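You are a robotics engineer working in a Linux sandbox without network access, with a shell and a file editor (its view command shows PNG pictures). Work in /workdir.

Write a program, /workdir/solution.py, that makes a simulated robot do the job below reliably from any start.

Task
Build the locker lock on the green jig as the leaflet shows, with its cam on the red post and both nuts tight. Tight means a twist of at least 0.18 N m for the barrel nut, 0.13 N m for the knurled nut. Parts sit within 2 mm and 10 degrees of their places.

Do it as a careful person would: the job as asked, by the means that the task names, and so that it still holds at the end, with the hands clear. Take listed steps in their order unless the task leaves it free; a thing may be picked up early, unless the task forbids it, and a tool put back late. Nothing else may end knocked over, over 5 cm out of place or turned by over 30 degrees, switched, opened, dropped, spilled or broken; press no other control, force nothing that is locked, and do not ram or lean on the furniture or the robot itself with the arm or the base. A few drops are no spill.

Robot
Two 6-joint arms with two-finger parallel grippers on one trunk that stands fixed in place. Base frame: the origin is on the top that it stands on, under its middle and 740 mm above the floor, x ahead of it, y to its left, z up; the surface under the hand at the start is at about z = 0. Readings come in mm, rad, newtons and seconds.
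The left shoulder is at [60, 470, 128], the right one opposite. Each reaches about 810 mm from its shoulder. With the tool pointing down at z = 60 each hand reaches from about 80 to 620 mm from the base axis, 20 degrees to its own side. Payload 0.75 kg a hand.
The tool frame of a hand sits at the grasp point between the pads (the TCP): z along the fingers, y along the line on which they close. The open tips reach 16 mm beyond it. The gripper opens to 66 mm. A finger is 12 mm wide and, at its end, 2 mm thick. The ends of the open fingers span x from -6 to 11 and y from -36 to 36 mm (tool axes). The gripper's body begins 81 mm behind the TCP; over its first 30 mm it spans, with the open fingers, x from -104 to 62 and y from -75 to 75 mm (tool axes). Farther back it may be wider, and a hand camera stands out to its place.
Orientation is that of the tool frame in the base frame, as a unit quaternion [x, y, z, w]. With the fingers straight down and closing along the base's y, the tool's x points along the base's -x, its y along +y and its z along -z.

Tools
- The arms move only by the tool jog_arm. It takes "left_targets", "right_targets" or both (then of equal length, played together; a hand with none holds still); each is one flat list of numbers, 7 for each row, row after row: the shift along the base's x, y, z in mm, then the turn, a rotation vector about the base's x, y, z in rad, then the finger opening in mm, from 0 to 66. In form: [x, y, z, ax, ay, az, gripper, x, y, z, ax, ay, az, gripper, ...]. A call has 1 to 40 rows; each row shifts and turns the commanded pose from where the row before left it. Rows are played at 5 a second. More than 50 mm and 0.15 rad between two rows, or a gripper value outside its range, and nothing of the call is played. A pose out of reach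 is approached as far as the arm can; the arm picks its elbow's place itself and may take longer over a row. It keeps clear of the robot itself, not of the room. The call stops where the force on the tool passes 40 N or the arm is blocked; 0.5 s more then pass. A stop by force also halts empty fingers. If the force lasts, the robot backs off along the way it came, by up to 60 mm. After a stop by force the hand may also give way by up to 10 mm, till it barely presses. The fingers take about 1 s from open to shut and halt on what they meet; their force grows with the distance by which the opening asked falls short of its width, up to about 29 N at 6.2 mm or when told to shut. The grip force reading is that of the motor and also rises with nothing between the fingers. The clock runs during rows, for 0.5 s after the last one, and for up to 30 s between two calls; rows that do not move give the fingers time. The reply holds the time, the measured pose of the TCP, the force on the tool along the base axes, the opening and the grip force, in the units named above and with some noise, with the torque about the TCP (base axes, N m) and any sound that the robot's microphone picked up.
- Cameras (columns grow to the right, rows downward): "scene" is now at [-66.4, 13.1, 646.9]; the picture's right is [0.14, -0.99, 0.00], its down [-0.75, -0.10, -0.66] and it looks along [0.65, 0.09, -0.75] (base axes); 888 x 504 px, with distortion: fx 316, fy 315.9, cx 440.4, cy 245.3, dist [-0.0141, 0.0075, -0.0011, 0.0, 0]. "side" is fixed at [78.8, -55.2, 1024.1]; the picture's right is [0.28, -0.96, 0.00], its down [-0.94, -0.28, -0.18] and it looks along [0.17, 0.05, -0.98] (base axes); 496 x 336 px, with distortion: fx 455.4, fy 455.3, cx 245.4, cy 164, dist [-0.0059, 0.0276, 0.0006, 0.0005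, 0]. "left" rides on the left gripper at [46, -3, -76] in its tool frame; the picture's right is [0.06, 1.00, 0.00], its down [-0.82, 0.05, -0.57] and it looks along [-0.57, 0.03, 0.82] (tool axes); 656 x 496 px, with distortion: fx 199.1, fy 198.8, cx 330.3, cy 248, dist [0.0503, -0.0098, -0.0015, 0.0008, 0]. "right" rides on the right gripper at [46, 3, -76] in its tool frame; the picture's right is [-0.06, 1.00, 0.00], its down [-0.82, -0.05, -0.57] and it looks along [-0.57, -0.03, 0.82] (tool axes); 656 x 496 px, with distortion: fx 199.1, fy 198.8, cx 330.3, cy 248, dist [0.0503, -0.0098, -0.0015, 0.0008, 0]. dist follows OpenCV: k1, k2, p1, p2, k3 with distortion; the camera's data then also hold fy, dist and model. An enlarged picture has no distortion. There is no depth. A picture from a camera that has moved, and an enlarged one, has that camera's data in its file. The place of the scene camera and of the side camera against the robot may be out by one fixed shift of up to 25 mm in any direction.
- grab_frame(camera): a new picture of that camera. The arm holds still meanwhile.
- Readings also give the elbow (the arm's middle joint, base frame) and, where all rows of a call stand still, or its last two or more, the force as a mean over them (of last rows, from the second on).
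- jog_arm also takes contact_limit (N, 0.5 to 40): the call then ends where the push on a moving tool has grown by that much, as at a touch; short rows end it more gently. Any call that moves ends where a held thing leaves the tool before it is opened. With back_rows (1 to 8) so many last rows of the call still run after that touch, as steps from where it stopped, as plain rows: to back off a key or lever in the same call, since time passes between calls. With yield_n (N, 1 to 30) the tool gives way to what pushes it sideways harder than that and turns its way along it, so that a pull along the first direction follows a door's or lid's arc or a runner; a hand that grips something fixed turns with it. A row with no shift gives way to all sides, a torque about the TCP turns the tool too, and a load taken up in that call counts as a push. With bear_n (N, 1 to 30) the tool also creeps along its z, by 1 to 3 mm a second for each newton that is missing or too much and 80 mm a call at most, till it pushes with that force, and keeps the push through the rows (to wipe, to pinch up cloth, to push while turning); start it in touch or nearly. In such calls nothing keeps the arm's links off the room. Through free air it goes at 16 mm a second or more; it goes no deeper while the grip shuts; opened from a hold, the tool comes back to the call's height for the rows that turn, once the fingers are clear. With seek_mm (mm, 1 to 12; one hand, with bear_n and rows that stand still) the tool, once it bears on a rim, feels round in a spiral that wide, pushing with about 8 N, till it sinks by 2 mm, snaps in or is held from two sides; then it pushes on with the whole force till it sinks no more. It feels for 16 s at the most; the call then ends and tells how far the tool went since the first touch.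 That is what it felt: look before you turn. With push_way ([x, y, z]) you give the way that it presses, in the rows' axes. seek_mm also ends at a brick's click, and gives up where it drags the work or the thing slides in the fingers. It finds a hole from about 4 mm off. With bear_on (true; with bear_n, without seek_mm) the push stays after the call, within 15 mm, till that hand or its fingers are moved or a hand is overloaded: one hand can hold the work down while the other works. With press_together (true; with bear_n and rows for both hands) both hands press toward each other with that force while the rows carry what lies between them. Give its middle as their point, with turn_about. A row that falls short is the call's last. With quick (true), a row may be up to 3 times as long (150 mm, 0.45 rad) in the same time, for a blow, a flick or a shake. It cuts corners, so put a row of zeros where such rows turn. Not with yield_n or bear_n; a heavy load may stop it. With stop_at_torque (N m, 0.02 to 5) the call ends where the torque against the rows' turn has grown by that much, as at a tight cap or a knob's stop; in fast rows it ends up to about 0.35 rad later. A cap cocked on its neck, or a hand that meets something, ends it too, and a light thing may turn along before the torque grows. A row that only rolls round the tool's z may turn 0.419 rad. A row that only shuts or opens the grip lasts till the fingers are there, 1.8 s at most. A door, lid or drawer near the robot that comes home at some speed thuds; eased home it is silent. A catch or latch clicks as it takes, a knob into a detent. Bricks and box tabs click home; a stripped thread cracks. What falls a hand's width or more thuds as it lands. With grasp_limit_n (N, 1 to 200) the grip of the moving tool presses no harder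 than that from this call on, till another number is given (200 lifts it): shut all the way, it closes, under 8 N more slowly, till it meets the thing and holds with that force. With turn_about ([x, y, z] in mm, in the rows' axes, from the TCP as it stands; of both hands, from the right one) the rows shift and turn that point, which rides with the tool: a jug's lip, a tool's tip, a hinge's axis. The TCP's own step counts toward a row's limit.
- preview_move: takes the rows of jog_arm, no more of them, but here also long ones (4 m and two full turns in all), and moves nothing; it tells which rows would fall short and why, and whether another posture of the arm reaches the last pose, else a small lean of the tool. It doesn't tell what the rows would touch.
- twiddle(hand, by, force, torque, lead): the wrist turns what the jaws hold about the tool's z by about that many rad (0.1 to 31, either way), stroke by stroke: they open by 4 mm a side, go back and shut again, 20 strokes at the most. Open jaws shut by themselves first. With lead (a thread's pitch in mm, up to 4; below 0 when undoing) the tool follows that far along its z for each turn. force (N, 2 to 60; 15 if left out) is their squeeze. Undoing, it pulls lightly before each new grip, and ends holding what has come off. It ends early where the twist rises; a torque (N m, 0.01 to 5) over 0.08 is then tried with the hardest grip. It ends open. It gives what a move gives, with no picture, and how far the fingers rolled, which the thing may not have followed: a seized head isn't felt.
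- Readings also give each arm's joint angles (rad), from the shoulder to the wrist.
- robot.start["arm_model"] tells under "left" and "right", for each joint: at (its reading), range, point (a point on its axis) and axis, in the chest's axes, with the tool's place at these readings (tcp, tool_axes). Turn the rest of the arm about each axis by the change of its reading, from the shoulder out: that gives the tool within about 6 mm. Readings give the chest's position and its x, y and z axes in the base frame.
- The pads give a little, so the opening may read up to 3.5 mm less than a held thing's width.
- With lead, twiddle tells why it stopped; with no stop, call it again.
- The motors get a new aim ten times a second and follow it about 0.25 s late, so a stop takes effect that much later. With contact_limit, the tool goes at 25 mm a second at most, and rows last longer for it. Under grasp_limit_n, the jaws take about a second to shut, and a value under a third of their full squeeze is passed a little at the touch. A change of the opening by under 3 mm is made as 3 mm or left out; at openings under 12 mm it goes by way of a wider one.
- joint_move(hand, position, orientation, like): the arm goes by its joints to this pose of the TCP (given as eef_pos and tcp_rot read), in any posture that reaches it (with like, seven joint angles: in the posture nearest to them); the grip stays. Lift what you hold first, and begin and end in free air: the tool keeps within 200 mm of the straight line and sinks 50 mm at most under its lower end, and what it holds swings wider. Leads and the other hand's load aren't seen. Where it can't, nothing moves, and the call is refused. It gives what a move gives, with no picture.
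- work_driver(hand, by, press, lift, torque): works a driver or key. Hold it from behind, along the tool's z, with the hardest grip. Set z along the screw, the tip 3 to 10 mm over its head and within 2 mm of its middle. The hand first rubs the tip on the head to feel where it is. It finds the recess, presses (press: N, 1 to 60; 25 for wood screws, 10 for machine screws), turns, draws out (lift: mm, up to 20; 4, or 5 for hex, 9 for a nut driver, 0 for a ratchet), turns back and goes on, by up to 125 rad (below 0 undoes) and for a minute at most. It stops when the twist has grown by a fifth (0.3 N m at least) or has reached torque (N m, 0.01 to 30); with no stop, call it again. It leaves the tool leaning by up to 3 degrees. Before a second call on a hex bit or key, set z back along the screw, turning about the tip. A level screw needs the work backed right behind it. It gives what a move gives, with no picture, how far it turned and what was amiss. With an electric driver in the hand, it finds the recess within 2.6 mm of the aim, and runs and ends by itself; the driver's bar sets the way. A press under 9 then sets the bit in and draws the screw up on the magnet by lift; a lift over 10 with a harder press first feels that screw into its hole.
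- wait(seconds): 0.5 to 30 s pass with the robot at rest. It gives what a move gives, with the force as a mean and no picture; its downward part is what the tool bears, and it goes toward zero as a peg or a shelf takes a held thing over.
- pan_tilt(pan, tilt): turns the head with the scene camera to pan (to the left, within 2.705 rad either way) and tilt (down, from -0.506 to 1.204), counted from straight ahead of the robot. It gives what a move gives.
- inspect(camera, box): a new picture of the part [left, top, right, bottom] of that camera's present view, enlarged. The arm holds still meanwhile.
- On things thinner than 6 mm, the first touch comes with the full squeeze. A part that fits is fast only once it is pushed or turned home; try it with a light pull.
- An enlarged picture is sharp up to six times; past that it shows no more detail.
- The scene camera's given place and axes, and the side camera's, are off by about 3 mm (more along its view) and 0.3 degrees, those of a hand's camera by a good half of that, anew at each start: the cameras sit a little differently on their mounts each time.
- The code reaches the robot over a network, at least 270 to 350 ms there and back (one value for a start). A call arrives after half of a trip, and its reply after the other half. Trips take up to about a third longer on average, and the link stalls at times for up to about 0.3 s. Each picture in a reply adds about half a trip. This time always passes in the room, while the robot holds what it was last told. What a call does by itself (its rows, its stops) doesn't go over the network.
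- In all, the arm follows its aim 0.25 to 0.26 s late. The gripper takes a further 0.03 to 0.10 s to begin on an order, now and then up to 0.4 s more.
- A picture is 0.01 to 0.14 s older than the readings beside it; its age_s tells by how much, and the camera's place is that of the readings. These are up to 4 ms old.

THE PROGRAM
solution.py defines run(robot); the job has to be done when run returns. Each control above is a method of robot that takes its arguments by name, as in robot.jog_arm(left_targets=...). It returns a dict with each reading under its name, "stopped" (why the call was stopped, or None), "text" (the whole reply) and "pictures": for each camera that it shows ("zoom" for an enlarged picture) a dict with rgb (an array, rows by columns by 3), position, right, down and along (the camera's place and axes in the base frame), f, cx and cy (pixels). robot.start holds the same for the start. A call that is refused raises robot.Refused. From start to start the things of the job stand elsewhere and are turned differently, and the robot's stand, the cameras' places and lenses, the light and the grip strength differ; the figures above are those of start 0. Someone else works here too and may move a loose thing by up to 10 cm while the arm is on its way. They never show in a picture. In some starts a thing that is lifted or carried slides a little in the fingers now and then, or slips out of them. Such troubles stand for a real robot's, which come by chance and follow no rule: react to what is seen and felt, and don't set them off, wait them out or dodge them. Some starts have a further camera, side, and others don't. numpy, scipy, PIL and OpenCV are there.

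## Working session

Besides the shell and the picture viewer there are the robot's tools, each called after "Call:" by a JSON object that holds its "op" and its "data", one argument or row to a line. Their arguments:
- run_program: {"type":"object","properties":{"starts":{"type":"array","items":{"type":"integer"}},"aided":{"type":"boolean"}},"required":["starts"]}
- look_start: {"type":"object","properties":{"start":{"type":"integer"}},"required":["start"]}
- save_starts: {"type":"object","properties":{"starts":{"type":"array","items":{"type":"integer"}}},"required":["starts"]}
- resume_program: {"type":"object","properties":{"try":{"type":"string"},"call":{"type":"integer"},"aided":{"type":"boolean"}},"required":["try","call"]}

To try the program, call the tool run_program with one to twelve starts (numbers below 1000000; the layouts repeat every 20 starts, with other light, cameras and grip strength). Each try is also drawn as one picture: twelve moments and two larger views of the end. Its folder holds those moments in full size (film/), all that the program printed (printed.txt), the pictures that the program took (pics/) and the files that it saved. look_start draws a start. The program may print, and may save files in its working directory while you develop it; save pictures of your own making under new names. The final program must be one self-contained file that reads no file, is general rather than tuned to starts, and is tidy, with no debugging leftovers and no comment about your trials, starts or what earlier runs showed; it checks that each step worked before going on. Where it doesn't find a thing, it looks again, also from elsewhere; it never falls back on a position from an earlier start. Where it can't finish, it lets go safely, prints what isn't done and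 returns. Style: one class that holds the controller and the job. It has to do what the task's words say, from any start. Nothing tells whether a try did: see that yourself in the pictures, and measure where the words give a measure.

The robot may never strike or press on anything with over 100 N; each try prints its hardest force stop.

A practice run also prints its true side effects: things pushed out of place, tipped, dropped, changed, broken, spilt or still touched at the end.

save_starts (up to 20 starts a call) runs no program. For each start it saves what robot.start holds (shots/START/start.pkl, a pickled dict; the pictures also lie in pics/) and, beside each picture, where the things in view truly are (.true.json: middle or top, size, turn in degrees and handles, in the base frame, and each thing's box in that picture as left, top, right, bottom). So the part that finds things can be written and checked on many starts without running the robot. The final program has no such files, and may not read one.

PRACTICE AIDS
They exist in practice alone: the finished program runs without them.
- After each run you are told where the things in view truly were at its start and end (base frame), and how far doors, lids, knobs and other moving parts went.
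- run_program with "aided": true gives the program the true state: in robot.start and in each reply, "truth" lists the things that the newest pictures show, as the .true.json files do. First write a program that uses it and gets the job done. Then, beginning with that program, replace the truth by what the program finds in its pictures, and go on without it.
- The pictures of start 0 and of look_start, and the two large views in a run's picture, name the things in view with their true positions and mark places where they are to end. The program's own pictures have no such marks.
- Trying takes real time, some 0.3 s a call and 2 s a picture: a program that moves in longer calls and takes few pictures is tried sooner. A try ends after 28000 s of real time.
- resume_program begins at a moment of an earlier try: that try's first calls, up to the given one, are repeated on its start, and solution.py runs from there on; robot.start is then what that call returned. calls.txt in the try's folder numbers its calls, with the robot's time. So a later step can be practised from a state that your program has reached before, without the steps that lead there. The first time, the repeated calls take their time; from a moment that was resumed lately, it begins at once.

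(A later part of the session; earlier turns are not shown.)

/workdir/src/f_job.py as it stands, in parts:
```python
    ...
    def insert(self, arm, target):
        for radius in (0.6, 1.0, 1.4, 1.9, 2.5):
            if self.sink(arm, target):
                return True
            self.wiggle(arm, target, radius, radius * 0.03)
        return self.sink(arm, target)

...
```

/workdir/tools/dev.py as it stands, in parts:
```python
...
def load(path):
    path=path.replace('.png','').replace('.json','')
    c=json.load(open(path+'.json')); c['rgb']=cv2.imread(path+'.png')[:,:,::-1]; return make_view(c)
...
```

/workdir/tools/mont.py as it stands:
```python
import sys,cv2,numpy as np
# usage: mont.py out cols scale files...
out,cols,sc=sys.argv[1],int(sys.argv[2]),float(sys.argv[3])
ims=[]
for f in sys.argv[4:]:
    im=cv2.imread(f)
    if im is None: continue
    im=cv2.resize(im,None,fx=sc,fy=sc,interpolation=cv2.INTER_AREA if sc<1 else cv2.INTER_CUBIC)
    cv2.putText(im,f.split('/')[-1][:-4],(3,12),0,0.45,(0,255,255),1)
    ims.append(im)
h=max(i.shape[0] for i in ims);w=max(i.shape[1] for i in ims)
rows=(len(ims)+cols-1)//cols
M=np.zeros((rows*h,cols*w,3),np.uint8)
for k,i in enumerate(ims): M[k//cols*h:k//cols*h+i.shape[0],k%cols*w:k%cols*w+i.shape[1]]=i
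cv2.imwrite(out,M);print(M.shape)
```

```bash
cd /workdir && cat src/e_class.py
```

```text
# ---------------------------------------------------------------- the job

class Trouble(Exception):
    """A step did not go as it should."""


class LockBuilder:
    """Controls both arms and builds the lock. Poses are in the jig's frame unless said otherwise."""

    CRUISE = 115

    def __init__(self, robot):
        self.robot = robot
        self.cameras = dict(robot.start["pictures"])
        self.scene_base = np.eye(4)
        self.arms = [self.make_arm(hand) for hand in ("left", "right")]
        self.lying, self.fitted, self.scenery = {}, [], []
        self.read(robot.start)
        for arm in self.arms:
            arm.command = arm.reading
            arm.mount = arm.given_mount = inv(arm.reading) @ make_view(self.cameras[arm.hand]).frame

    def make_arm(self, hand):
        return Record(hand=hand, side=1 if hand == "left" else -1, chain=make_chain(self.robot.start, hand),
                      base=np.eye(4), offsets=np.zeros(6), bias=np.zeros(6), opening=66.0,
                      sightings=[], part=None, grip=np.eye(4))

    # ------------------------------------------------------------ moving

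    def read(self, reply):
        for arm in self.arms:
            turn = Rotation.from_quat(reply[arm.hand + "_tcp_rot"]).as_rotvec()
            arm.reading = pose(reply[arm.hand + "_eef_pos"], turn)
            joints = np.array(reply[arm.hand + "_joint angles"])[JOINTS]
            frame, rates = forward(arm.chain, joints)
            trust = rates.T / np.repeat([0.06, 0.0008], 3) ** 2
            arm.joints = joints + np.linalg.solve(trust @ rates + np.eye(6) / 0.0006 ** 2,
                                                  trust @ gap(frame, arm.reading))
            arm.width = reply[arm.hand + "_grip_width"]
        return reply

    def tool(self, arm, joints=None):
        """Where the tool truly is at the present readings, or at the given ones."""
        return arm.base @ forward(arm.chain, (arm.joints if joints is None else joints) + arm.offsets)[0]

    def rates(self, arm, tip):
        rates = forward(arm.chain, arm.joints + arm.offsets, tip)[1]
        return np.kron(np.eye(2), arm.base[:3, :3]) @ rates

    def solve(self, arm, target):
        """The readings at which the tool truly is at the target, or None if it is out of reach."""
        chain, target = arm.chain, inv(arm.base) @ target
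        before, after = chain.tool[:3, 3] - chain.points[WAIST], target[:3, 3] - chain.points[WAIST]
        swing = np.arctan2(np.cross(before, after) @ chain.axes[WAIST], before[:2] @ after[:2])
        joints = np.array([chain.zero[WAIST] + swing, 0.3, 1.6, 0, 1.2, 0])
        joints[ROLL] = arm.side * yaw_of(inv(target) @ forward(chain, joints)[0])
        joints = inverse(chain, target, joints)
        missed = norm(gap(forward(chain, joints)[0], target))
        joints = wrap(joints - arm.offsets)
        inside = (joints > chain.limits[:, 0] + 0.06) & (joints < chain.limits[:, 1] - 0.06)
        return joints if missed < 0.01 and inside.all() and joints[ELBOW] > 0.3 and joints[WRIST] > 0.2 else None

    def play(self, arm, aims, **options):
        """Sends the arm through these commanded joint angles, one a row."""
        for first in range(0, len(aims), 40):
            rows = []
            for aim in aims[first:first + 40]:
                step = gap(arm.command, forward(arm.chain, aim)[0])
                step = np.r_[step[:3].round(1), step[3:].round(3)]
                arm.command = moved(arm.command, step)
                rows += [*step.tolist(), arm.opening]
            reply = self.read(self.robot.jog_arm(**{arm.hand + "_targets": rows}, **options))
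            if said(reply): dbg('SAID', said(reply))  #D
            if reply["stopped"] or "out of reach" in reply["text"]:
                dbg('STOP', reply["stopped"], (aim - arm.joints) * 1000)  #D
                arm.command = arm.reading
                raise Trouble(f"the {arm.hand} arm stopped short ({reply['stopped']})")

    def reset_command(self, arm):
        """Gives the arm, in free air, a command that is known: the one that keeps it where it is."""
        aim = self.aim(arm, arm.joints)
        arm.command = forward(arm.chain, aim)[0]
        self.read(self.robot.joint_move(hand=arm.hand, position=arm.command[:3, 3].tolist(),
                                        orientation=Rotation.from_matrix(arm.command[:3, :3]).as_quat().tolist(),
                                        like=np.insert(aim, 2, 0).tolist()))

    def aim(self, arm, joints, change=0):
        """The command that, against sag and friction, brings the joints there by this change or holds them."""
        wrist = apply(forward(arm.chain, joints)[0], (0, 0, -200)) - arm.chain.points[SHOULDER]
        sag = np.array([0, norm(wrist[:2]) * 4.7e-5, 0.0095, 0, 0, 0])
        return joints - sag + arm.bias + np.sign(change) * FRICTION

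    def learn(self, arm, goal, gain):
        """Corrects the commands by how far the joints have come to rest from their goal."""
        arm.bias = np.clip(arm.bias + gain * np.clip(goal - arm.joints, -0.006, 0.006), -0.02, 0.02)

    def line(self, arm, start, end, pace):
        """Joint angles along the straight line between two postures, at most pace mm apart."""
        first, last = forward(arm.chain, start)[0], forward(arm.chain, end)[0]
        count = int(max(norm(gap(first, last)[:3]) / pace, np.abs(end - start)[[WAIST, FOREARM, ROLL]].sum() / 0.12,
                        norm(first[:3, 2] - last[:3, 2]) / 0.06)) + 1
        path = []
        for share in np.arange(1, count + 1) / count:
            joints = start + share * (end - start)
            frame = forward(arm.chain, joints)[0]
            frame[:3, 3] = first[:3, 3] + share * (last - first)[:3, 3]
            path.append(inverse(arm.chain, frame, joints))
        return path

    def glide(self, arm, *goals, pace=30, **options):
        """Moves along straight lines through the postures."""
        path = [arm.joints]
        for goal in goals:
            if goal is None:
                raise Trouble(f"a pose is out of the {arm.hand} arm's reach")
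            path += self.line(arm, path[-1], goal, pace)
        ways, aims = np.zeros(6), []
        for before, joints in zip(path, path[1:]):
            ways = np.clip(ways + joints - before, -0.003, 0.003)
            aims.append(self.aim(arm, joints, np.fix(ways / 0.002)))
        self.play(arm, aims + aims[-1:] * 2, **options)
        self.learn(arm, path[-1], 0.1)
        dbg('  glide', len(aims), d6(gap(self.tool(arm, path[-1]), self.tool(arm))), (arm.bias * 1000).round())  #D

    def correction(self, arm, target, tip, slack=0.25):
        """The change of as few joints as will do that brings the tip frame to the target."""
        error, rates = gap(self.tool(arm) @ tip, target), self.rates(arm, tip)
        change = np.linalg.solve(rates, error)
        rest = [joint for joint in (ELBOW, FOREARM) if abs(change[joint]) < 0.016]
        used = [WAIST, SHOULDER, WRIST, ROLL]
        change[used] += np.linalg.solve(rates[[0, 1, 2, 5]][:, used], rates[[0, 1, 2, 5]][:, rest] @ change[rest])
        change[rest] = 0
        effects = np.abs(change) * np.maximum(norm(rates[:3].T), 30) * (1, 0.5, 1, 1, 1, 1)
        return np.where(effects > slack, change, 0)

    def steer(self, arm, target, tip=np.eye(4), slack=0.5):
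        """Nudges the joints in free air till the tip frame, which rides with the tool, is at the target."""
        for attempt in range(8):
            error = gap(self.tool(arm) @ tip, target)
            if max(norm(error[:2]), abs(error[2]) / 1.5, 25 * norm(error[3:])) < slack * (1 + attempt / 10):
                break
            change = self.correction(arm, target, tip)
            goal = arm.joints + change
            self.play(arm, [self.aim(arm, goal, change)])
            self.learn(arm, goal, 0.15)
            dbg('  steer', (change * 1000).round(), ((arm.joints - goal) * 1000).round(), d6(gap(target, self.tool(arm) @ tip)))  #D

    def set_jaws(self, arm, opening, **options):
        arm.opening = float(np.clip(opening, 0, 66))
        self.play(arm, [self.aim(arm, arm.joints)] * 4, **options)

    # ------------------------------------------------------------ seeing

    def enlarge(self, camera, frame, point, zoom):
        """An enlarged picture about the point, from a camera that stands at the frame."""
        data = self.cameras[camera]
        size = np.array(data["rgb"].shape[1::-1])
        pixel = project(Record(frame=frame, f=data["f"], centre=np.array([data["cx"], data["cy"]])), point)
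        half = size / zoom / 2
        pixel = np.clip(pixel, half, size - half)
        reply = self.robot.inspect(camera=camera, box=[*map(float, pixel - half), *map(float, pixel + half)])
        return make_view(reply["pictures"]["zoom"])

    def scene_view(self, point, zoom):
        view = self.enlarge("scene", self.scene_base @ make_view(self.cameras["scene"]).frame, point, zoom)
        view.frame = self.scene_base @ view.frame
        return view

    def hand_view(self, arm, point, zoom):
        frame = self.tool(arm) @ arm.mount
        view = self.enlarge(arm.hand, frame, point, zoom)
        view.frame = frame
        return view

    def fingers(self, arm):
        return [(FINGERS[side], self.tool(arm) @ pose((0, side * arm.width / 2, 0))) for side in (-1, 1)]

    def turn_head(self, pan, tilt):
        self.read(self.robot.pan_tilt(pan=pan, tilt=tilt))
        self.cameras["scene"] = self.robot.grab_frame(camera="scene")["pictures"]["scene"]

    def find_jig(self):
        view = self.scene_view((220, 0, 0), 1.33)
        L = np.log(view.image + 6); L -= np.median(L[200:, 200:700].reshape(-1, 3), 0); red = cv2.GaussianBlur(L[..., 0] - L[..., 1], (0, 0), 2.5)
        post = on_level(view, cv2.minMaxLoc(red)[3], 30)
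        view = self.scene_view(post - [45, 0, 10], 5)
        found = search(view, JIG, [pose(post) @ spin(a * DEG) @ pose((-50, 0, -30)) for a in range(-30, 31, 6)], 25,
                       (20, 20, 20, 1e-4, 1e-4, 0.1), shrink=4)
        dbg('jig', show(found.pose), found.score)  #D
        self.scene_base = inv(found.pose)
        for arm in self.arms:
            arm.base = rise(found.pose[2, 3]) @ self.scene_base

    def sight_jig(self, arm, radius):
        view = self.hand_view(arm, (5, 0, 10), 2)
        found = search(view, JIG, [spin(a * DEG) for a in (-8, -4, 0, 4, 8)], radius, (15, 15, 15, 0.1, 0.1, 0.1),
                       self.fingers(arm), shrink=4)
        found = fit(view, JIG, found.pose, (9, 9, 9, 0.1, 0.1, 0.1), self.fingers(arm), (12, 6, 3, 2))
        dbg('sight', arm.hand, show(found.pose), found.score)  #D
        if found.score > 0.35:
            arm.sightings.append((arm.joints, inv(view.frame) @ found.pose))
            self.adjust(arm)

    def adjust(self, arm):
        """Finds the joints' offsets, the camera's mount and the arm's base from its sightings of the jig."""
        doubts = np.array([1e-5, 0.004, 0.004, 0.05, 0.05, 0.05, 2.5, 2.5, 2.5, 0.002, 0.002, 0.002])

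        def misfit(values):
            arm.offsets, arm.mount = values[:6], moved(arm.given_mount, values[6:12])
            arm.base = pose((*values[12:14], 0), (0, 0, values[14]))
            errors = [gap(np.eye(4), self.tool(arm, joints) @ arm.mount @ seen) for joints, seen in arm.sightings]
            return np.r_[(errors / np.repeat([0.2, 0.003], 3)).ravel(), values[:12] / doubts]

        misfit(least_squares(misfit, np.r_[np.zeros(12), arm.base[:2, 3], yaw_of(arm.base)], method="lm").x)

    def calibrate(self, arm):
        side = arm.side
        for place, lean, turn in (((0, 70 * side, 125), 0, 0), ((0, 0, 110), 0.35, 0), ((0, 0, 85), 0, 0),
                                  ((0, 0, 85), 0, -1.4 * side), ((0, 0, 90), 0, -2.6 * side)):
            self.glide(arm, self.solve(arm, pose(place, (0, lean, 0)) @ spin(turn) @ DOWN))
            self.sight_jig(arm, 40)
        dbg('calibrated', arm.hand, arm.offsets * 1000, d6(gap(arm.given_mount, arm.mount)), show(arm.base))  #D

    def park(self, arm):
        self.glide(arm, self.solve(arm, arm.base @ pose((290, 460 * arm.side, 210)) @ DOWN))
```

```bash
cd /workdir && cat src/f_job.py exp/common.py exp/e3.py exp/e4.py tools/debug.py tools/build.py tools/dev.py
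```

```text
    # ------------------------------------------------------------ picking

    def pick(self, arm, part, place, turn):
        grip = pose(part.reach) @ inv(DOWN) @ spin(-turn) @ inv(pose(part.pinch))
        arm.opening = min(66, part.width + 14)
        top = pose((*place[:2, 3], 0)) @ inv(pose(place[:3, 3])) @ place @ inv(grip)
        self.glide(arm, self.solve(arm, rise(100) @ top), self.solve(arm, rise(part.model.height + 15) @ place @ inv(grip)))
        for radius, zoom, height in ((18, 2.5, 5), (3, 3.5, 0)):
            view = self.hand_view(arm, apply(place, part.pinch), zoom if part.width < 40 else 2)
            turns = np.arange(0, part.period, 15 * DEG) if height and part.period and part.period < 4 and part.width < 40 else [0]
            found = search(view, part.model, [place @ spin(a) for a in turns], radius, (9, 9, 1.5, .005, .005, .2), self.fingers(arm), tries=6)
            dbg('look', part.name, found.score, show(found.pose), d6(gap(place, found.pose))); snap('look', view, [(part.model, found.pose)], self.fingers(arm))  #D
            place = found.pose @ spin(wrap(yaw_of(inv(place) @ found.pose), part.period or 1e-6) - yaw_of(inv(place) @ found.pose))
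            if height:
                self.glide(arm, self.solve(arm, rise(height) @ place @ inv(grip)), pace=10)
        self.steer(arm, place @ inv(grip))
        before = inv(self.tool(arm)) @ place
        self.set_jaws(arm, 0)
        self.set_jaws(arm, 0)
        dbg('width', arm.width, self.robot.last[arm.hand + '_grasp_force'], d6(gap(grip, before)), d6(gap(grip, inv(self.tool(arm)) @ place)))  #D
        arm.part, arm.grip = part, inv(self.tool(arm)) @ place
        arm.grip[1, 3] = grip[1, 3]
        self.glide(arm, self.solve(arm, rise(100) @ top))
        self.check_grip(arm)

    def check_grip(self, arm):
        part, tool = arm.part, self.tool(arm)
        view = self.hand_view(arm, apply(tool @ arm.grip, (0, 0, part.pinch[2] - 4)), 4 if part.width < 40 else 2)
        found = search(view, part.model, [tool @ arm.grip], 3, (2, 2, 1, .08, .08, .08), self.fingers(arm))
        dbg('grip', found.score, d6(gap(arm.grip, inv(tool) @ found.pose)), 'doubt', d6(found.doubt), 'width', arm.width); snap('grip', view, [(part.model, found.pose), (JIG, np.eye(4)), *self.fitted], self.fingers(arm) + [(part.model, found.pose), *self.fitted])  #D
        arm.grip = inv(tool) @ found.pose
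        return view

    def held(self, arm):
        return self.tool(arm) @ arm.grip

    def sink(self, arm, target):
        """Lowers the held part along the target's axis. Tells whether it got there or is borne before."""
        stalls = 0
        while (height := self.held(arm)[2, 3] - target[2, 3]) > 0.4 and stalls < 2:
            step = min(height + 0.5, 2.0 + stalls)
            change = self.correction(arm, rise(height - step) @ target, arm.grip)
            self.play(arm, [self.aim(arm, arm.joints + change, change)])
            stalls = stalls + 1 if self.held(arm)[2, 3] - target[2, 3] > height - 0.35 else 0
            dbg('  sink', (change * 1000).round(), show(self.held(arm)), self.robot.last[arm.hand + '_force'][2])  #D
        return stalls < 2

    def wiggle(self, arm, target, radius, twist):
        """Circles the held part about the target's axis while it bears lightly."""
        rates, used = self.rates(arm, arm.grip), [WAIST, SHOULDER, WRIST, ROLL]
        error = gap(self.held(arm), target)[[0, 1, 2, 5]] * (1, 1, 0, 1)
        aims, before = [], np.zeros(6)
        for angle, share in zip(np.arange(8) * 2 * np.pi / 6, [1] * 7 + [0]):
            change = np.zeros(6)
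            sway = share * np.array([radius * np.cos(angle), radius * np.sin(angle), 0, twist * np.sin(2 * angle)])
            change[used] = np.linalg.solve(rates[[0, 1, 2, 5]][:, used], error + sway - (0, 0, 2.5, 0))
            aims.append(self.aim(arm, arm.joints + change, change - before * (np.arange(6) != SHOULDER)))
            before = change
        self.play(arm, aims)
        dbg('  wiggle', radius, show(self.held(arm)), self.robot.last[arm.hand + '_force'][2])  #D

    def insert(self, arm, target):
        for radius in (0.6, 1.0, 1.4, 1.9, 2.5):
            if self.sink(arm, target):
                return True
            self.wiggle(arm, target, radius, radius * 0.03)
        return self.sink(arm, target)

    def bring(self, arm, target, top):
        self.glide(arm, self.solve(arm, rise(100 - target[2, 3]) @ target @ inv(arm.grip)),
                   self.solve(arm, rise(top + 5 - target[2, 3]) @ target @ inv(arm.grip)), pace=20)
        self.check_grip(arm)
        self.steer(arm, rise(top + 2 - target[2, 3]) @ target, arm.grip)

    def release(self, arm):
        part, place = arm.part, self.held(arm)
        self.set_jaws(arm, part.width + 8)
        arm.part = None
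        self.glide(arm, self.solve(arm, rise(8) @ self.tool(arm)), pace=5)
        view = self.hand_view(arm, (0, 0, 42), 4 if part.width < 40 else 2)
        screens = self.fingers(arm) + self.fitted
        found = search(view, part.model, [place], 4, (1, 1, 2, .05, .05, .08), screens)
        dbg('released', found.score, show(found.pose)); snap('rel', view, [(part.model, found.pose)], screens)  #D
        self.fitted.append((part.model, found.pose))
        self.glide(arm, self.solve(arm, rise(50) @ self.tool(arm)))
NAMES=dict(zip([p.name for p in PARTS],['locker plug','threaded barrel','door plate','large washer','barrel nut','drive washer','locking cam','knurled nut']))
def true_pose(robot,arm,part):
    t=robot.truth[NAMES[part.name]]; yaw=t['yaw']*DEG+(0 if part.name in('plug','barrel nut') else np.pi/2)
    return arm.base@pose((*t['centre'][:2],t['foot_top_z'][0]))@spin(yaw)@pose((-22.6 if part.name=='cam' else 0,0,0))
def dump(b,name):
    pickle.dump({k:v for k,v in vars(b).items() if k!='robot'},open(name+'.pkl','wb')); dbg('DUMP',name,'call',b.robot.n); print('DUMP',name,b.robot.n)
def restore(robot,path):
    b=LockBuilder.__new__(LockBuilder); vars(b).update(pickle.load(open('/workdir/runs/'+path+'.pkl','rb'))); b.robot=robot
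    for a in b.arms:
        if a.part: a.part=[p for p in PARTS if p.name==a.part.name][0]
    return b
def grab(b,arm,part):
    place=true_pose(b.robot,arm,part); y=yaw_of(place)
    turn=-y if part.jaws is None else wrap(part.jaws+y,min(part.period,np.pi))-y
    b.pick(arm,part,place,turn)
    y=yaw_of(b.held(arm)); return rise(part.seat)@spin(y-wrap(y,part.period or 1e-6))
exec(open('/workdir/exp/common.py').read())
def job(robot):
    b=LockBuilder(robot)
    for a in b.arms: b.reset_command(a); b.park(a)
    b.turn_head(0,1.1); b.find_jig(); L,R=b.arms
    b.calibrate(R); b.park(R); b.calibrate(L); dump(b,'cal')
    T=grab(b,L,PARTS[0]); b.bring(L,T,39); dump(b,'plug')
    ok=b.insert(L,T); b.check_grip(L)
    if not ok:
        b.glide(L,b.solve(L,rise(8)@b.tool(L))); T=T@spin(-np.pi/2); b.bring(L,T,39); ok=b.insert(L,T); b.check_grip(L)
    dump(b,'in')
    if ok: b.release(L); dump(b,'done')
exec(open('/workdir/exp/common.py').read())
def job(robot):
    b=restore(robot,'011_start16/done'); L,R=b.arms
    robot.truth={t['name']:t for t in pickle.load(open('/workdir/runs/011_start16/log.pkl','rb'))[0][2]['truth']}
    for a,i in ((R,1),(L,2),(R,3),(R,4)):
        if i<4: b.park(L if a is R else R)
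        T=grab(b,a,PARTS[i]); b.bring(a,T,63); b.glide(a,b.solve(a,rise(PARTS[i].steps[0]+5-T[2,3])@T@inv(a.grip)),pace=4); b.check_grip(a)
        ok=b.insert(a,T) if i<4 else b.sink(a,T); b.check_grip(a); dump(b,f'in{i}')
        if i<4: b.release(a)
import time,pickle
_log=open('debug.txt','w'); _n=[0]
np.set_printoptions(suppress=True,linewidth=250,precision=2)
def dbg(*a):
    print(f'[{SPY[0].n if SPY else 0}]',*[f'{x:.2f}' if isinstance(x,(float,np.floating)) else x for x in a],file=_log,flush=True)
SPY=[]
def show(T): return f"{T[:3,3].round(2)} yaw {yaw_of(T)/DEG:.1f} lean {(T[:2,2]/DEG).round(1)}"
def d6(g): return np.r_[g[:3],g[3:]/DEG].round(2)
def said(r): return ' | '.join(l for l in r['text'].split('\n') if not l.startswith(('left_','right_','clock','chest','head pan','left joints','right joints','truth')))[:600]
def snap(name,view,items,screens=()):
    im=(255*(np.clip(view.image,0,255)[:,:,::-1]/255)**.7).astype(np.uint8).copy()
    for (m,T),col in zip(items,[(0,255,0),(255,0,255),(0,255,255),(255,255,0),(0,0,255)]*5):
        for p in sketch(view,m,T,[s for s in screens if s[0] is not m]).pixels: cv2.circle(im,tuple(int(a) for a in np.round(p*16)),12,col,-1,cv2.LINE_AA,4)
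    cv2.imwrite(f'o{SPY[0].n:04d}_{name.replace(" ","_")}.jpg',im)
class Spy:
    def __init__(s,robot):
        s._r=robot; s.start=robot.start; s.Refused=robot.Refused; s.log=[('start',{},{k:v for k,v in robot.start.items() if k!='pictures'},0)]; s.truth={t['name']:t for t in robot.start.get('truth') or []}; s.n=0; s.t0=time.time(); s.real=0; SPY.append(s); s.last=robot.start
    def __getattr__(s,name):
        f=getattr(s._r,name)
        def g(**k):
            t=time.time(); s.n+=1; r=f(**k); s.real+=time.time()-t
            s.log.append((name,k,{a:b for a,b in r.items() if a!='pictures'},time.time()-t))
            if 'clock' in r: s.last=r
            if isinstance(r.get('truth'),list): s.truth.update({t['name']:t for t in r['truth']})
            return r
        return g
    def save(s): pickle.dump(s.log,open('log.pkl','wb')); dbg('calls',s.n,'real',round(time.time()-s.t0),'in robot',round(s.real))
"""build.py [experiment.py]  -> debug build ; build.py final -> clean build"""
import sys,glob,re
src=''.join(open(f).read() for f in sorted(glob.glob('/workdir/src/*.py')))
if sys.argv[1:2]==['final']:
    out=''.join(l for l in src.splitlines(True) if not l.rstrip().endswith('#D'))
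else:
    out=src+'\n\n'+open('/workdir/tools/debug.py').read()+'\n'+(open(sys.argv[1]).read() if sys.argv[1:] else 'def job(robot): LockBuilder(robot).run()\n')+'''
def run(robot):
    robot=Spy(robot)
    try: job(robot)
    except BaseException:
        import traceback; dbg(traceback.format_exc()); print(traceback.format_exc()[-500:])
    finally: robot.save()
'''
compile(out,'solution.py','exec'); open('/workdir/solution.py','w').write(out); print(len(out.splitlines()),'lines')
import sys,json,pickle,time,glob,os
import numpy as np,cv2
np.set_printoptions(suppress=True,linewidth=220,precision=2)
for _f in sorted(glob.glob('/workdir/src/[a-d]*.py')): exec(compile(open(_f).read(),_f,'exec'),globals())
def load(path):
    path=path.replace('.png','').replace('.json','')
    c=json.load(open(path+'.json')); c['rgb']=cv2.imread(path+'.png')[:,:,::-1]; return make_view(c)
def draw(view,items,screens=(),crop=None,size=None,gamma=.7,text=''):
    im=(255*(np.clip(view.image,0,255)[:,:,::-1]/255)**gamma).astype(np.uint8).copy()
    D=[sketch(view,m,T,screens) for m,T in items]
    o=np.zeros(2)
    if crop is not None and len(D[0].pixels):
        px=D[0].pixels; c=(px.min(0)+px.max(0))/2; r=int((px.max(0)-px.min(0)).max()/2+crop); o=np.round(c-r)
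        im=cv2.warpAffine(im,np.array([[1,0,-o[0]],[0,1,-o[1]]]),(2*r,2*r))
    s=1 if size is None else size/im.shape[1]
    im=cv2.resize(im,None,fx=s,fy=s,interpolation=cv2.INTER_CUBIC if s>1 else cv2.INTER_AREA)
    for d,col in zip(D,[(0,255,0),(255,0,255),(0,255,255),(255,255,0),(0,0,255)]*5):
        for p in ((d.pixels-o+.5)*s-.5): cv2.circle(im,tuple(int(a) for a in np.round(p*16)),12,col,-1,cv2.LINE_AA,4)
    cv2.putText(im,text,(3,12),0,.45,(0,255,255),1)
    return im
def mont(ims,cols,out='/tmp/a.png'):
    h=max(i.shape[0] for i in ims);w=max(i.shape[1] for i in ims); rows=(len(ims)+cols-1)//cols
    M=np.zeros((rows*h,cols*w,3),np.uint8)
    for k,i in enumerate(ims): M[k//cols*h:k//cols*h+i.shape[0],k%cols*w:k%cols*w+i.shape[1]]=i
    cv2.imwrite(out,M)
def show(T): 
    return f"{T[:3,3].round(2)} yaw {yaw_of(T)/DEG:.1f} lean {(T[:2,2]/DEG).round(1)}"
def d6(g): return np.r_[g[:3],g[3:]/DEG].round(2)
def calibrate(build,par,views,poses,fixed=(),rounds=4,sig=1.0,screens=None,spread=(5,5,5,.05,.05,.05),verbose=True):
    """fit model dimensions over many views"""
    names=[k for k in par if k not in fixed]; p0=dict(par)
    for it in range(rounds):
        M=build(**par); Ms=[build(**{**par,k:par[k]+1e-5}) for k in names]
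        H=np.eye(len(names))/sig**2; b=np.array([(p0[k]-par[k])/sig**2 for k in names]); sc=[]
        for i,v in enumerate(views):
            S=screens[i] if screens else ()
            r=fit(v,M,poses[i],spread,S,(4,2)); poses[i]=r.pose; sc.append(r.score)
            d=sketch(v,M,r.pose,S); pl,st=edge_candidates(v,d,4); wd=max(.8,2.0-.4*it)
            L=st*np.exp(-.5*(pl/wd)**2); sh=L/(.15+L.sum(1,keepdims=True))*st; w=sh.sum(1); y=(sh*pl).sum(1)
            J=pixel_rates(v,d,r.pose[:3,3]); K=[]
            for m in Ms:
                e=sketch(v,m,r.pose,S)
                K.append(((e.pixels-d.pixels)*d.across).sum(1)/1e-5 if len(e.pixels)==len(d.pixels) else 0*w)
            K=np.array(K).T; A=np.linalg.inv(J.T*w@J+np.diag(1/np.square(spread))); C=K.T*w@J
            H+=K.T*w@K-C@A@C.T; b+=K.T@y-C@A@(J.T@y)
        dx=np.linalg.solve(H,b)
        for k,x in zip(names,dx): par[k]+=x*1.3
    sd=np.sqrt(np.diag(np.linalg.inv(H)))
    if verbose: print('scores',np.array(sc)); print(', '.join(f'{k}={par[k]:.2f}({s:.2f})' for k,s in zip(names,sd)))
    return par
def plot(series,title='',size=(420,320)):
    W,H=size; im=np.full((H,W,3),255,np.uint8); X=np.concatenate([s[0] for s in series]);Y=np.concatenate([s[1] for s in series])
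    x0,x1,y0,y1=X.min(),X.max()+1e-9,Y.min(),Y.max()+1e-9; f=lambda x,y:(int(30+(x-x0)/(x1-x0)*(W-40)),int(H-20-(y-y0)/(y1-y0)*(H-40)))
    def ticks(a,b):
        s=10**np.floor(np.log10((b-a)/3)); s*=[k for k in (1,2,5,10) if (b-a)/s/k<9][0]; return np.arange(np.ceil(a/s)*s,b,s)
    for t in ticks(x0,x1): cv2.line(im,f(t,y0),f(t,y1),(220,220,220)); cv2.putText(im,f'{t:g}',(f(t,y0)[0]-8,H-5),0,.35,(0,0,0))
    for t in ticks(y0,y1): cv2.line(im,f(x0,t),f(x1,t),(220,220,220)); cv2.putText(im,f'{t:.3g}',(0,f(x0,t)[1]),0,.35,(0,0,0))
    for s,c in zip(series,[(200,0,0),(0,0,220),(0,150,0),(200,0,200),(0,150,200),(0,0,0)]*3):
        for x,y in zip(*s): cv2.circle(im,f(x,y),2,c,-1)
    cv2.putText(im,title,(40,12),0,.45,(0,0,0)); return im
```

```bash
cd /workdir && ls runs/012_start16 runs/012_start16/film* && cat runs/012_start16/debug.txt | cut -c1-250 && cat runs/011_start16/debug.txt | cut -c1-250
```

```text
runs/012_start16/film.png

runs/012_start16:
calls.txt
debug.txt
film
film.png
in1.pkl
log.pkl
o0003_look.jpg
o0005_look.jpg
o0010_grip.jpg
o0012_grip.jpg
o0015_grip.jpg
o0026_grip.jpg
o0029_rel.jpg
pics
printed.txt
solution.py

runs/012_start16/film:
00_0s.png
01_10s.png
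02_25s.png
03_40s.png
04_51s.png
05_67s.png
06_84s.png
07_96s.png
08_111s.png
09_125s.png
10_140s.png
11_154s.png
[1]   glide 23 [-1.09  1.35  0.68  0.28 -0.2  -0.11] [ 0. -0.  2. -1. -2.  1.]
[2]   glide 22 [ 0.28  0.96  1.29  0.11 -0.08 -0.3 ] [ 0. -0.  1.  0.  0. -1.]
[3] look barrel 0.77 [ 153.93 -160.83    0.97] yaw -45.4 lean [-0.2  0.2] [-7.55  5.57  0.97 -0.16 -0.2   1.26]
[4]   glide 3 [ 1.15  0.2  -0.82  0.08 -0.15 -0.01] [ 0. -0.  1.  0.  1. -1.]
[5] look barrel 0.69 [ 154.05 -160.87    1.04] yaw -46.0 lean [-0.3  0.2] [ 0.12 -0.04  0.08 -0.07 -0.1  -0.63]
[6]   steer [ 1. 10.  0.  0.  0. 12.] [-0.  2. -1. -0.  3. -5.] [-0.05 -0.35 -0.39 -0.36  0.46  0.25]
[8] width 18.60 32.90 [ 0.19  0.5  -0.39 -0.58 -0.07  0.26] [-0.1   0.5   0.33 -0.7  -0.06  0.1 ]
[9]   glide 4 [-0.36  0.44  0.4  -0.03  0.29 -0.  ] [ 0. -1.  2.  0. -0.  0.]
[10] grip 0.65 [-0.16  0.21 -0.97  0.43 -0.28  0.  ] doubt [0.04 0.04 0.1  0.14 0.15 4.58] width 18.60
[11]   glide 14 [ 0.76  1.18  0.91  0.36 -0.   -0.11] [ 0. -1.  2. -0. -0.  0.]
[12] grip 0.69 [ 0.07 -0.   -0.01  0.09  0.19 -0.  ] doubt [0.04 0.03 0.1  0.15 0.12 4.58] width 18.60
[13]   steer [0. 8. 0. 0. 4. 0.] [ 0. -1.  1. -1. -0.  0.] [ 0.2  -0.35  0.16 -0.42  0.38 -0.1 ]
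[14]   glide 3 [ 1.13  1.36  0.88  0.17  0.11 -0.01] [ 1. -1.  2. -0. -0.  0.]
[15] grip 0.69 [ 0.03 -0.   -0.05 -0.02  0.06 -0.  ] doubt [0.05 0.03 0.1  0.15 0.12 4.58] width 18.60
[16]   sink [1. 4. 0. 0. 6. 0.] [ 0.16 -0.28 52.52] yaw -0.0 lean [0.4 0.4] -0.30
[17]   sink [ 0.  4.  0.  0. -2.  0.] [-0.07 -0.41 48.93] yaw -0.0 lean [0.5 0.8] -1.50
[18]   sink [  0.  -9.  22.   0. -30.   0.] [ 0.37  0.27 45.46] yaw -0.0 lean [0.3 0.2] -1.30
[19]   sink [1. 4. 0. 0. 0. 0.] [ 0.05 -0.3  44.19] yaw 0.0 lean [0.3 0.3] -0.20
[20]   sink [ 0.  4.  0.  0. -3.  0.] [ 0.25  0.08 42.9 ] yaw 0.0 lean [0.3 0.4] -0.60
[21]   sink [0. 4. 0. 0. 0. 0.] [ 0.33 -0.41 40.98] yaw 0.0 lean [0.4 0.6] 0.10
[22]   sink [  1.  -6.  17.   0. -23.   0.] [ 0.36  0.89 38.46] yaw -0.0 lean [0.2 0.1] -2.60
[23]   sink [0. 4. 0. 0. 3. 0.] [-0.13 -0.76 36.31] yaw -0.1 lean [0.4 0.6] -1.10
[24]   sink [ 0.  4.  0.  0. -5.  0.] [ 0.55  0.65 34.2 ] yaw -0.1 lean [0.3 0.5] 2.60
[25]   sink [  1.  -8.  21.   0. -24.   0.] [ 0.32  0.75 30.88] yaw -0.2 lean [0.2 0.2] -1.70
[26] grip 0.63 [-0.07  0.03 -0.06 -0.07 -0.36  0.  ] doubt [0.05 0.04 0.12 0.17 0.14 4.58] width 18.60
[26] DUMP in1 call 26
[28]   glide 2 [-0.08 -0.82 -1.19 -0.34  0.01  0.05] [ 1. -1.  2. -0. -1.  0.]
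[29] released 0.71 [ 0.12  0.63 30.94] yaw 0.0 lean [-0.6  0.1]
[30]   glide 2 [-0.45 -0.11 -0.4  -0.08  0.01 -0.05] [ 0. -1.  2. -0. -1.  0.]
[31]   glide 21 [ 0.26  0.06 -1.05 -0.02  0.38 -0.06] [ 0. -2.  2. -0. -1.  0.]
[32] SAID the left upper arm leant on something, up to 53 N | hardest press of base, trunk or arm so far: 51 N | stops so far: 1 | stopped in row 7 (left hand): the arm was blocked (upper arm on something outside); the commanded pose is now the measu
[32] STOP stopped in row 7 (left hand): the arm was blocked (upper arm on something outside); the commanded pose is now the measured one [ 816.63  565.36  -80.43    2.93 -472.47 -116.59]
[32] Traceback (most recent call last):
  File "solution.py", line 914, in run
    try: job(robot)
         ~~~^^^^^^^
  File "solution.py", line 908, in job
    T=grab(b,a,PARTS[i]); b.bring(a,T,63); b.glide(a,b.solve(a,rise(PARTS[i].steps[0]+5-T[2,3])@T@inv(a.grip)),pace=4); b.check_grip(a)
  File "<string>", line 15, in grab
  File "solution.py", line 793, in pick
    self.glide(arm, self.solve(arm, rise(100) @ top), self.solve(arm, rise(part.model.height + 15) @ place @ inv(grip)))
    ~~~~~~~~~~^^^^^^^^^^^^^^^^^^^^^^^^^^^^^^^^^^^^^^^^^^^^^^^^^^^^^^^^^^^^^^^^^^^^^^^^^^^^^^^^^^^^^^^^^^^^^^^^^^^^^^^^^^
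  File "solution.py", line 681, in glide
    self.play(arm, aims + aims[-1:] * 2, **options)
    ~~~~~~~~~^^^^^^^^^^^^^^^^^^^^^^^^^^^^^^^^^^^^^^
  File "solution.py", line 637, in play
    raise Trouble(f"the {arm.hand} arm stopped short ({reply['stopped']})")
<run_path>.Trouble: the left arm stopped short (stopped in row 7 (left hand): the arm was blocked (upper arm on something outside); the commanded pose is now the measured one)

[32] calls 32 real 72 in robot 71
[2]   glide 16 [ 0.68 -0.91  2.99  0.06 -0.83  0.08] [-1.  1.  0.  0.  0. -1.]
[4]   glide 14 [ 0.39 -0.35  3.03  0.25 -0.74 -0.05] [ 0.  1.  0. -0.  0.  0.]
[8] jig [221.71 -17.89  12.71] yaw -0.4 lean [-0. -0.] 0.72
[9]   glide 19 [ 0.63 -0.5  -0.58 -0.21 -0.14  0.13] [0. 0. 0. 0. 0. 1.]
[10] sight right [-3.17 11.89 -2.58] yaw 1.3 lean [-2.6  0.4] 0.74
[11]   glide 6 [-0.56 -0.58  0.75  0.21 -0.26  0.22] [ 0.  1. -0.  0.  1.  1.]
[12] sight right [-0.29 -0.1  -0.41] yaw 0.0 lean [0. 0.] 0.78
[13]   glide 6 [ 0.25  1.46 -0.73 -0.09 -0.24 -0.06] [0. 0. 0. 1. 0. 0.]
[14] sight right [-0.57 -0.07 -0.95] yaw 0.0 lean [-0.1 -0.1] 0.75
[15]   glide 12 [-0.2   1.31 -0.69  0.25  0.29 -0.2 ] [0. 0. 1. 0. 1. 0.]
[16] sight right [-1.75  0.74 -0.11] yaw -0.0 lean [-0.2 -0.2] 0.73
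[17]   glide 11 [ 0.48 -0.99 -1.26 -0.48 -0.09  0.05] [ 0. -0.  1.  1.  0.  0.]
[18] sight right [-0.35  0.03 -0.28] yaw -0.1 lean [ 0. -0.] 0.77
[18] calibrated right [ 0.   -4.13 -0.22 41.36 17.55 -5.3 ] [-0.07 -1.28 -0.35 -0.09  0.13  0.  ] [-204.64    8.6     0.  ] yaw -0.6 lean [0. 0.]
[19]   glide 22 [-0.49  0.78 -1.26  0.16  0.18 -0.26] [ 0. -0.  0.  0.  0. -0.]
[20]   glide 20 [-0.91  0.91 -0.91  0.1   0.12  0.12] [-1.  1. -0.  0.  0. -1.]
[21] sight left [-4.2  11.09 -4.  ] yaw 0.9 lean [ 0.  -0.7] 0.67
[22]   glide 6 [-0.59 -0.1   0.6   0.01 -0.11 -0.16] [-1.  1. -0.  0.  0. -1.]
[23] sight left [-1.43  0.53 -1.1 ] yaw -0.0 lean [-0.1 -0.2] 0.73
[24]   glide 6 [ 1.72 -0.59 -1.66  0.17 -0.33 -0.19] [-1.  0.  0.  1.  0. -1.]
[25] sight left [ 0.36 -0.2  -0.21] yaw -0.0 lean [-0.2  0. ] 0.67
[26]   glide 12 [-1.36  0.74 -1.66  0.42  0.37  0.19] [-1. -0.  1.  0. -0. -1.]
[27] sight left [ 2.41  0.84 -0.08] yaw -0.1 lean [-0.1 -0.1] 0.71
[28]   glide 11 [ 0.57  0.74 -1.48  0.3  -0.16 -0.15] [-1. -0.  0.  1. -0. -1.]
[29] sight left [ 0.48 -0.07 -0.17] yaw -0.0 lean [-0.  -0.2] 0.70
[29] calibrated left [  0.    -1.61   1.16   9.32  -9.28 -11.11] [ 1.11 -0.91 -3.07 -0.08 -0.15  0.  ] [-214.7   11.1    0. ] yaw 0.0 lean [0. 0.]
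[29] DUMP cal call 29
[30]   glide 24 [ 1.68 -1.77  2.13 -0.54 -0.06  0.25] [-1. -0.  1.  0. -0. -1.]
[31] look plug 0.57 [135.16 103.12  -0.62] yaw 69.6 lean [-0.   0.1] [ 0.89 -2.08 -0.62 -0.09 -0.03 -1.43]
[32]   glide 5 [ 2.51 -0.62  2.16 -0.2  -0.24  0.22] [-0. -0.  2.  0. -1. -1.]
[33] look plug 0.63 [135.11 103.43  -0.14] yaw 70.6 lean [-0.1  0.1] [-0.06  0.31  0.48  0.03 -0.03  1.06]
[34]   steer [ 3. 14.  0.  0.  5. 18.] [-1.  1. -0. -0.  7. -4.] [-0.33  1.54 -0.25  0.96  0.7  -0.14]
[35]   steer [ 1.  0.  0.  0. -7.  0.] [-1.  2. -1.  1.  1. -2.] [ 0.26  0.56 -1.23  0.74  0.59 -0.24]
[36]   steer [ 1. -3.  0.  0.  0.  0.] [-1.  2. -0.  4. -0.  0.] [-0.29 -0.09 -0.95  0.57  0.72 -0.15]
[38] width 14.80 32.50 [-0.57 -0.14 -0.91  0.57 -0.72 -0.15] [-0.03  0.5  -0.11  0.45 -0.62 -0.15]
[39]   glide 4 [-0.37 -0.   -2.51  0.48  0.4  -0.22] [ 0. -2.  2. -0. -2.  0.]
[40] grip 0.67 [-0.15 -0.04 -0.29  0.03  0.02  0.33] doubt [0.06 0.04 0.21 0.1  0.14 0.63] width 14.80
[41]   glide 12 [-0.1  -1.7   3.02 -0.75  0.11 -0.23] [ 0. -1.  2. -1. -2.  1.]
[42] grip 0.70 [-0.01  0.01  0.07 -0.02  0.09 -0.19] doubt [0.06 0.04 0.2  0.1  0.13 0.6 ] width 14.80
[43]   steer [-2. 12.  0.  0.  4.  0.] [ 2. -6.  1. -0. -4. -1.] [-0.48 -1.46  2.79 -0.43  0.3  -0.1 ]
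[44]   steer [-2.  6.  0.  0.  4.  0.] [-0. -6.  1.  1. -3. -0.] [ 0.3  -0.84  2.58 -0.37  0.35  0.02]
[45]   steer [0. 5. 0. 0. 2. 0.] [ 0.  1. -0. -0.  3.  0.] [-0.35  0.57 -0.26  0.21  0.53  0.01]
[46]   steer [ 0.  0.  0.  0. -3.  0.] [-0.  1. -0.  1.  1. -0.] [-0.46  0.02 -0.44  0.09  0.57  0.02]
[46] DUMP plug call 46
[47]   sink [-1.  4.  0.  0. -2.  0.] [ 0.29 -1.32 39.98] yaw 90.0 lean [0.4 0.2] 3.50
[48]   sink [0. 4. 0. 0. 4. 0.] [ 0.04 -0.51 38.65] yaw 90.0 lean [ 0.5 -0.1] 1.10
[49]   sink [0. 4. 0. 0. 0. 0.] [-0.12  0.13 36.02] yaw 90.1 lean [ 0.7 -0.4] 2.40
[50]   sink [  0.  -6.  17.   0. -22.   0.] [ 0.37 -0.38 31.78] yaw 90.0 lean [ 0.5 -0. ] -0.70
[51]   sink [0. 4. 0. 0. 0. 0.] [ 0.03  0.21 29.23] yaw 90.0 lean [ 0.6 -0.3] -1.20
[52]   sink [ 0.  4.  0.  0. -2.  0.] [-0.28  0.19 27.44] yaw 90.0 lean [ 0.6 -0.5] 0.10
[53] grip 0.68 [-0.01  0.02  0.01 -0.07  0.01 -0.11] doubt [0.06 0.05 0.21 0.1  0.13 0.57] width 14.80
[53] DUMP in call 53
[55]   glide 2 [ 0.26  0.21 -2.6   0.44  0.16  0.  ] [ 0. -0.  3. -1. -2.  1.]
[56] released 0.66 [ 0.02  0.04 27.26] yaw 90.3 lean [-0. -0.]
[57]   glide 2 [-0.84  0.94 -3.33  0.42  0.15  0.23] [ 0. -1.  2. -1. -2.  1.]
[57] DUMP done call 57
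[57] calls 57 real 123 in robot 119
```

View /workdir/runs/012_start16/film.png

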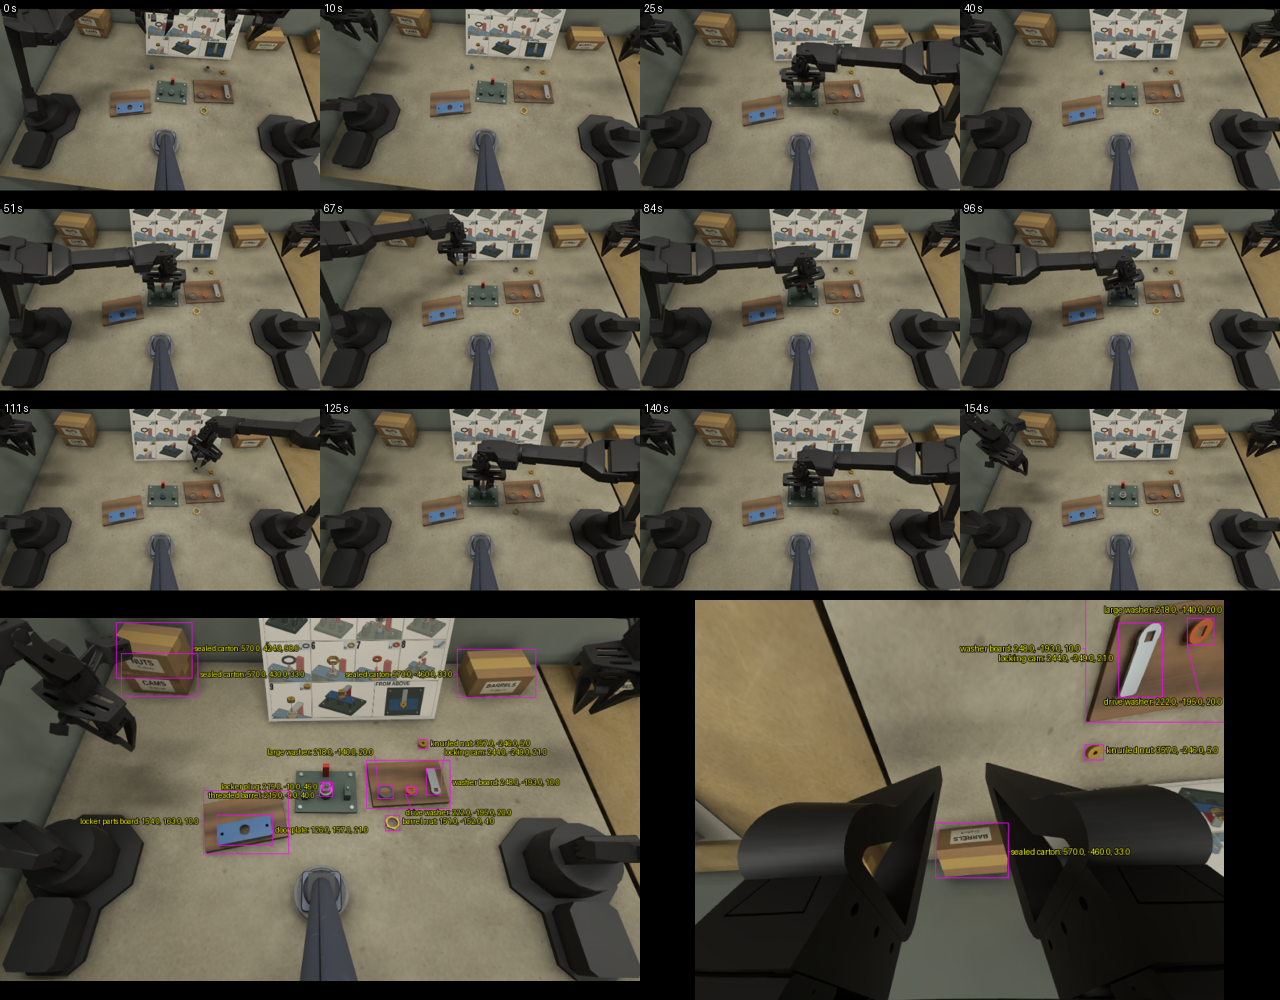

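```bash
cd /workdir && cat > /tmp/t.py <<'E'
import sys; sys.path.insert(0,'/workdir/tools')
from dev import *
L=pickle.load(open('runs/012_start16/log.pkl','rb'))
for n,k,r,t in L[-2:]:
    print(n,r['left_eef_pos'],r['left_joint angles'],r['left_elbow'])
print(L[-1][2]['text'])
S=pickle.load(open('shots/16/start.pkl','rb'))
print(S['arm_model']['left'])
E
python /tmp/t.py; ls shots/*/pics/*side.png; python tools/mont.py /tmp/a.png 3 1 $(ls shots/*/pics/*side.png | head -9)
```

```text
jog_arm [289.0, 464.1, 213.5] [0.038, -0.428, 0.0, 2.04, -0.014, 1.531, 0.049] [-10.1, 473.2, 426.0]
jog_arm [238.2, 363.0, 181.5] [0.548, -0.499, 0.0, 2.199, -0.009, 1.433, 0.126] [-18.0, 517.9, 420.0]
clock: 153.4
left_eef_pos: [238.2, 363.0, 181.5]
left_tcp_rot: [0.21, 0.978, 0.002, 0.006]
left_force: [-1.0, -1.0, -3.7]
left_wrist_torque: [-0.2, -0.31, 0.02]
left_grip_width: 57.8
left_grasp_force: 0.1
left_joint angles: [0.548, -0.499, 0.0, 2.199, -0.009, 1.433, 0.126]
left_elbow: [-18.0, 517.9, 420.0]
right_eef_pos: [294.7, -468.0, 208.5]
right_tcp_rot: [0.002, 1.0, -0.02, 0.005]
right_force: [-3.2, 0.4, -2.5]
right_wrist_torque: [-0.02, -0.26, -0.01]
right_grip_width: 27.6
right_grasp_force: 0.0
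right_joint angles: [0.044, -0.414, 0.0, 2.047, -0.042, 1.501, 0.049]
right_elbow: [-5.9, -473.0, 426.9]
left joints allow a turn about the tool's z of: [3.142, -2.793]
the left upper arm leant on something, up to 53 N
chest position: [0.1, 0.0, 128.1]
chest axes: [[1.0, -0.0001, 0.0], [0.0001, 1.0, 0.0001], [0.0, -0.0001, 1.0]]
head pan, tilt: [0.002, 1.101]
hardest press of base, trunk or arm so far: 51 N
stops so far: 1
stopped in row 7 (left hand): the arm was blocked (upper arm on something outside); the commanded pose is now the measured one
{'at': [0.94544, 0.5229, 0.0, 0.80931, 0.00017, 1.82369, 0.943], 'range': [[-3.05433, 3.05433], [-1.81514, 1.22173], [0.0, 0.0], [0.03491, 3.10669], [-3.05433, 3.05433], [-1.8326, 2.19911], [-3.05433, 3.05433]], 'point': [[60.0, 470.0, -48.0], [60.0, 470.0, 0.0], [60.0, 470.0, 0.0], [177.9, 306.7, 230.2], [291.7, 149.1, 277.4], [348.5, 70.3, 301.1], [347.6, 71.5, 196.3]], 'axis': [[0.0, 0.0, -1.0], [0.8108, 0.5853, 0.0], [0.0, 0.0, 0.0], [0.8108, 0.5853, 0.0], [-0.5688, 0.7879, -0.2362], [0.8108, 0.5853, -0.0001], [0.0085, -0.0116, 0.9999]], 'slides': [False, False, False, False, False, False, False], 'tcp': [346.9, 72.6, 101.3], 'tool_axes': [[-1.0, 0.0017, 0.0077], [0.0018, 0.9999, 0.0116], [-0.0077, 0.0116, -0.9999]]}
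shots/0/pics/000_side.png
shots/1/pics/000_side.png
shots/10/pics/000_side.png
shots/11/pics/000_side.png
shots/12/pics/000_side.png
shots/13/pics/000_side.png
shots/14/pics/000_side.png
shots/15/pics/000_side.png
shots/16/pics/000_side.png
shots/17/pics/000_side.png
shots/18/pics/000_side.png
shots/19/pics/000_side.png
shots/2/pics/000_side.png
shots/3/pics/000_side.png
shots/4/pics/000_side.png
shots/5/pics/000_side.png
shots/6/pics/000_side.png
shots/7/pics/000_side.png
shots/8/pics/000_side.png
shots/9/pics/000_side.png
(1008, 1488, 3)
```

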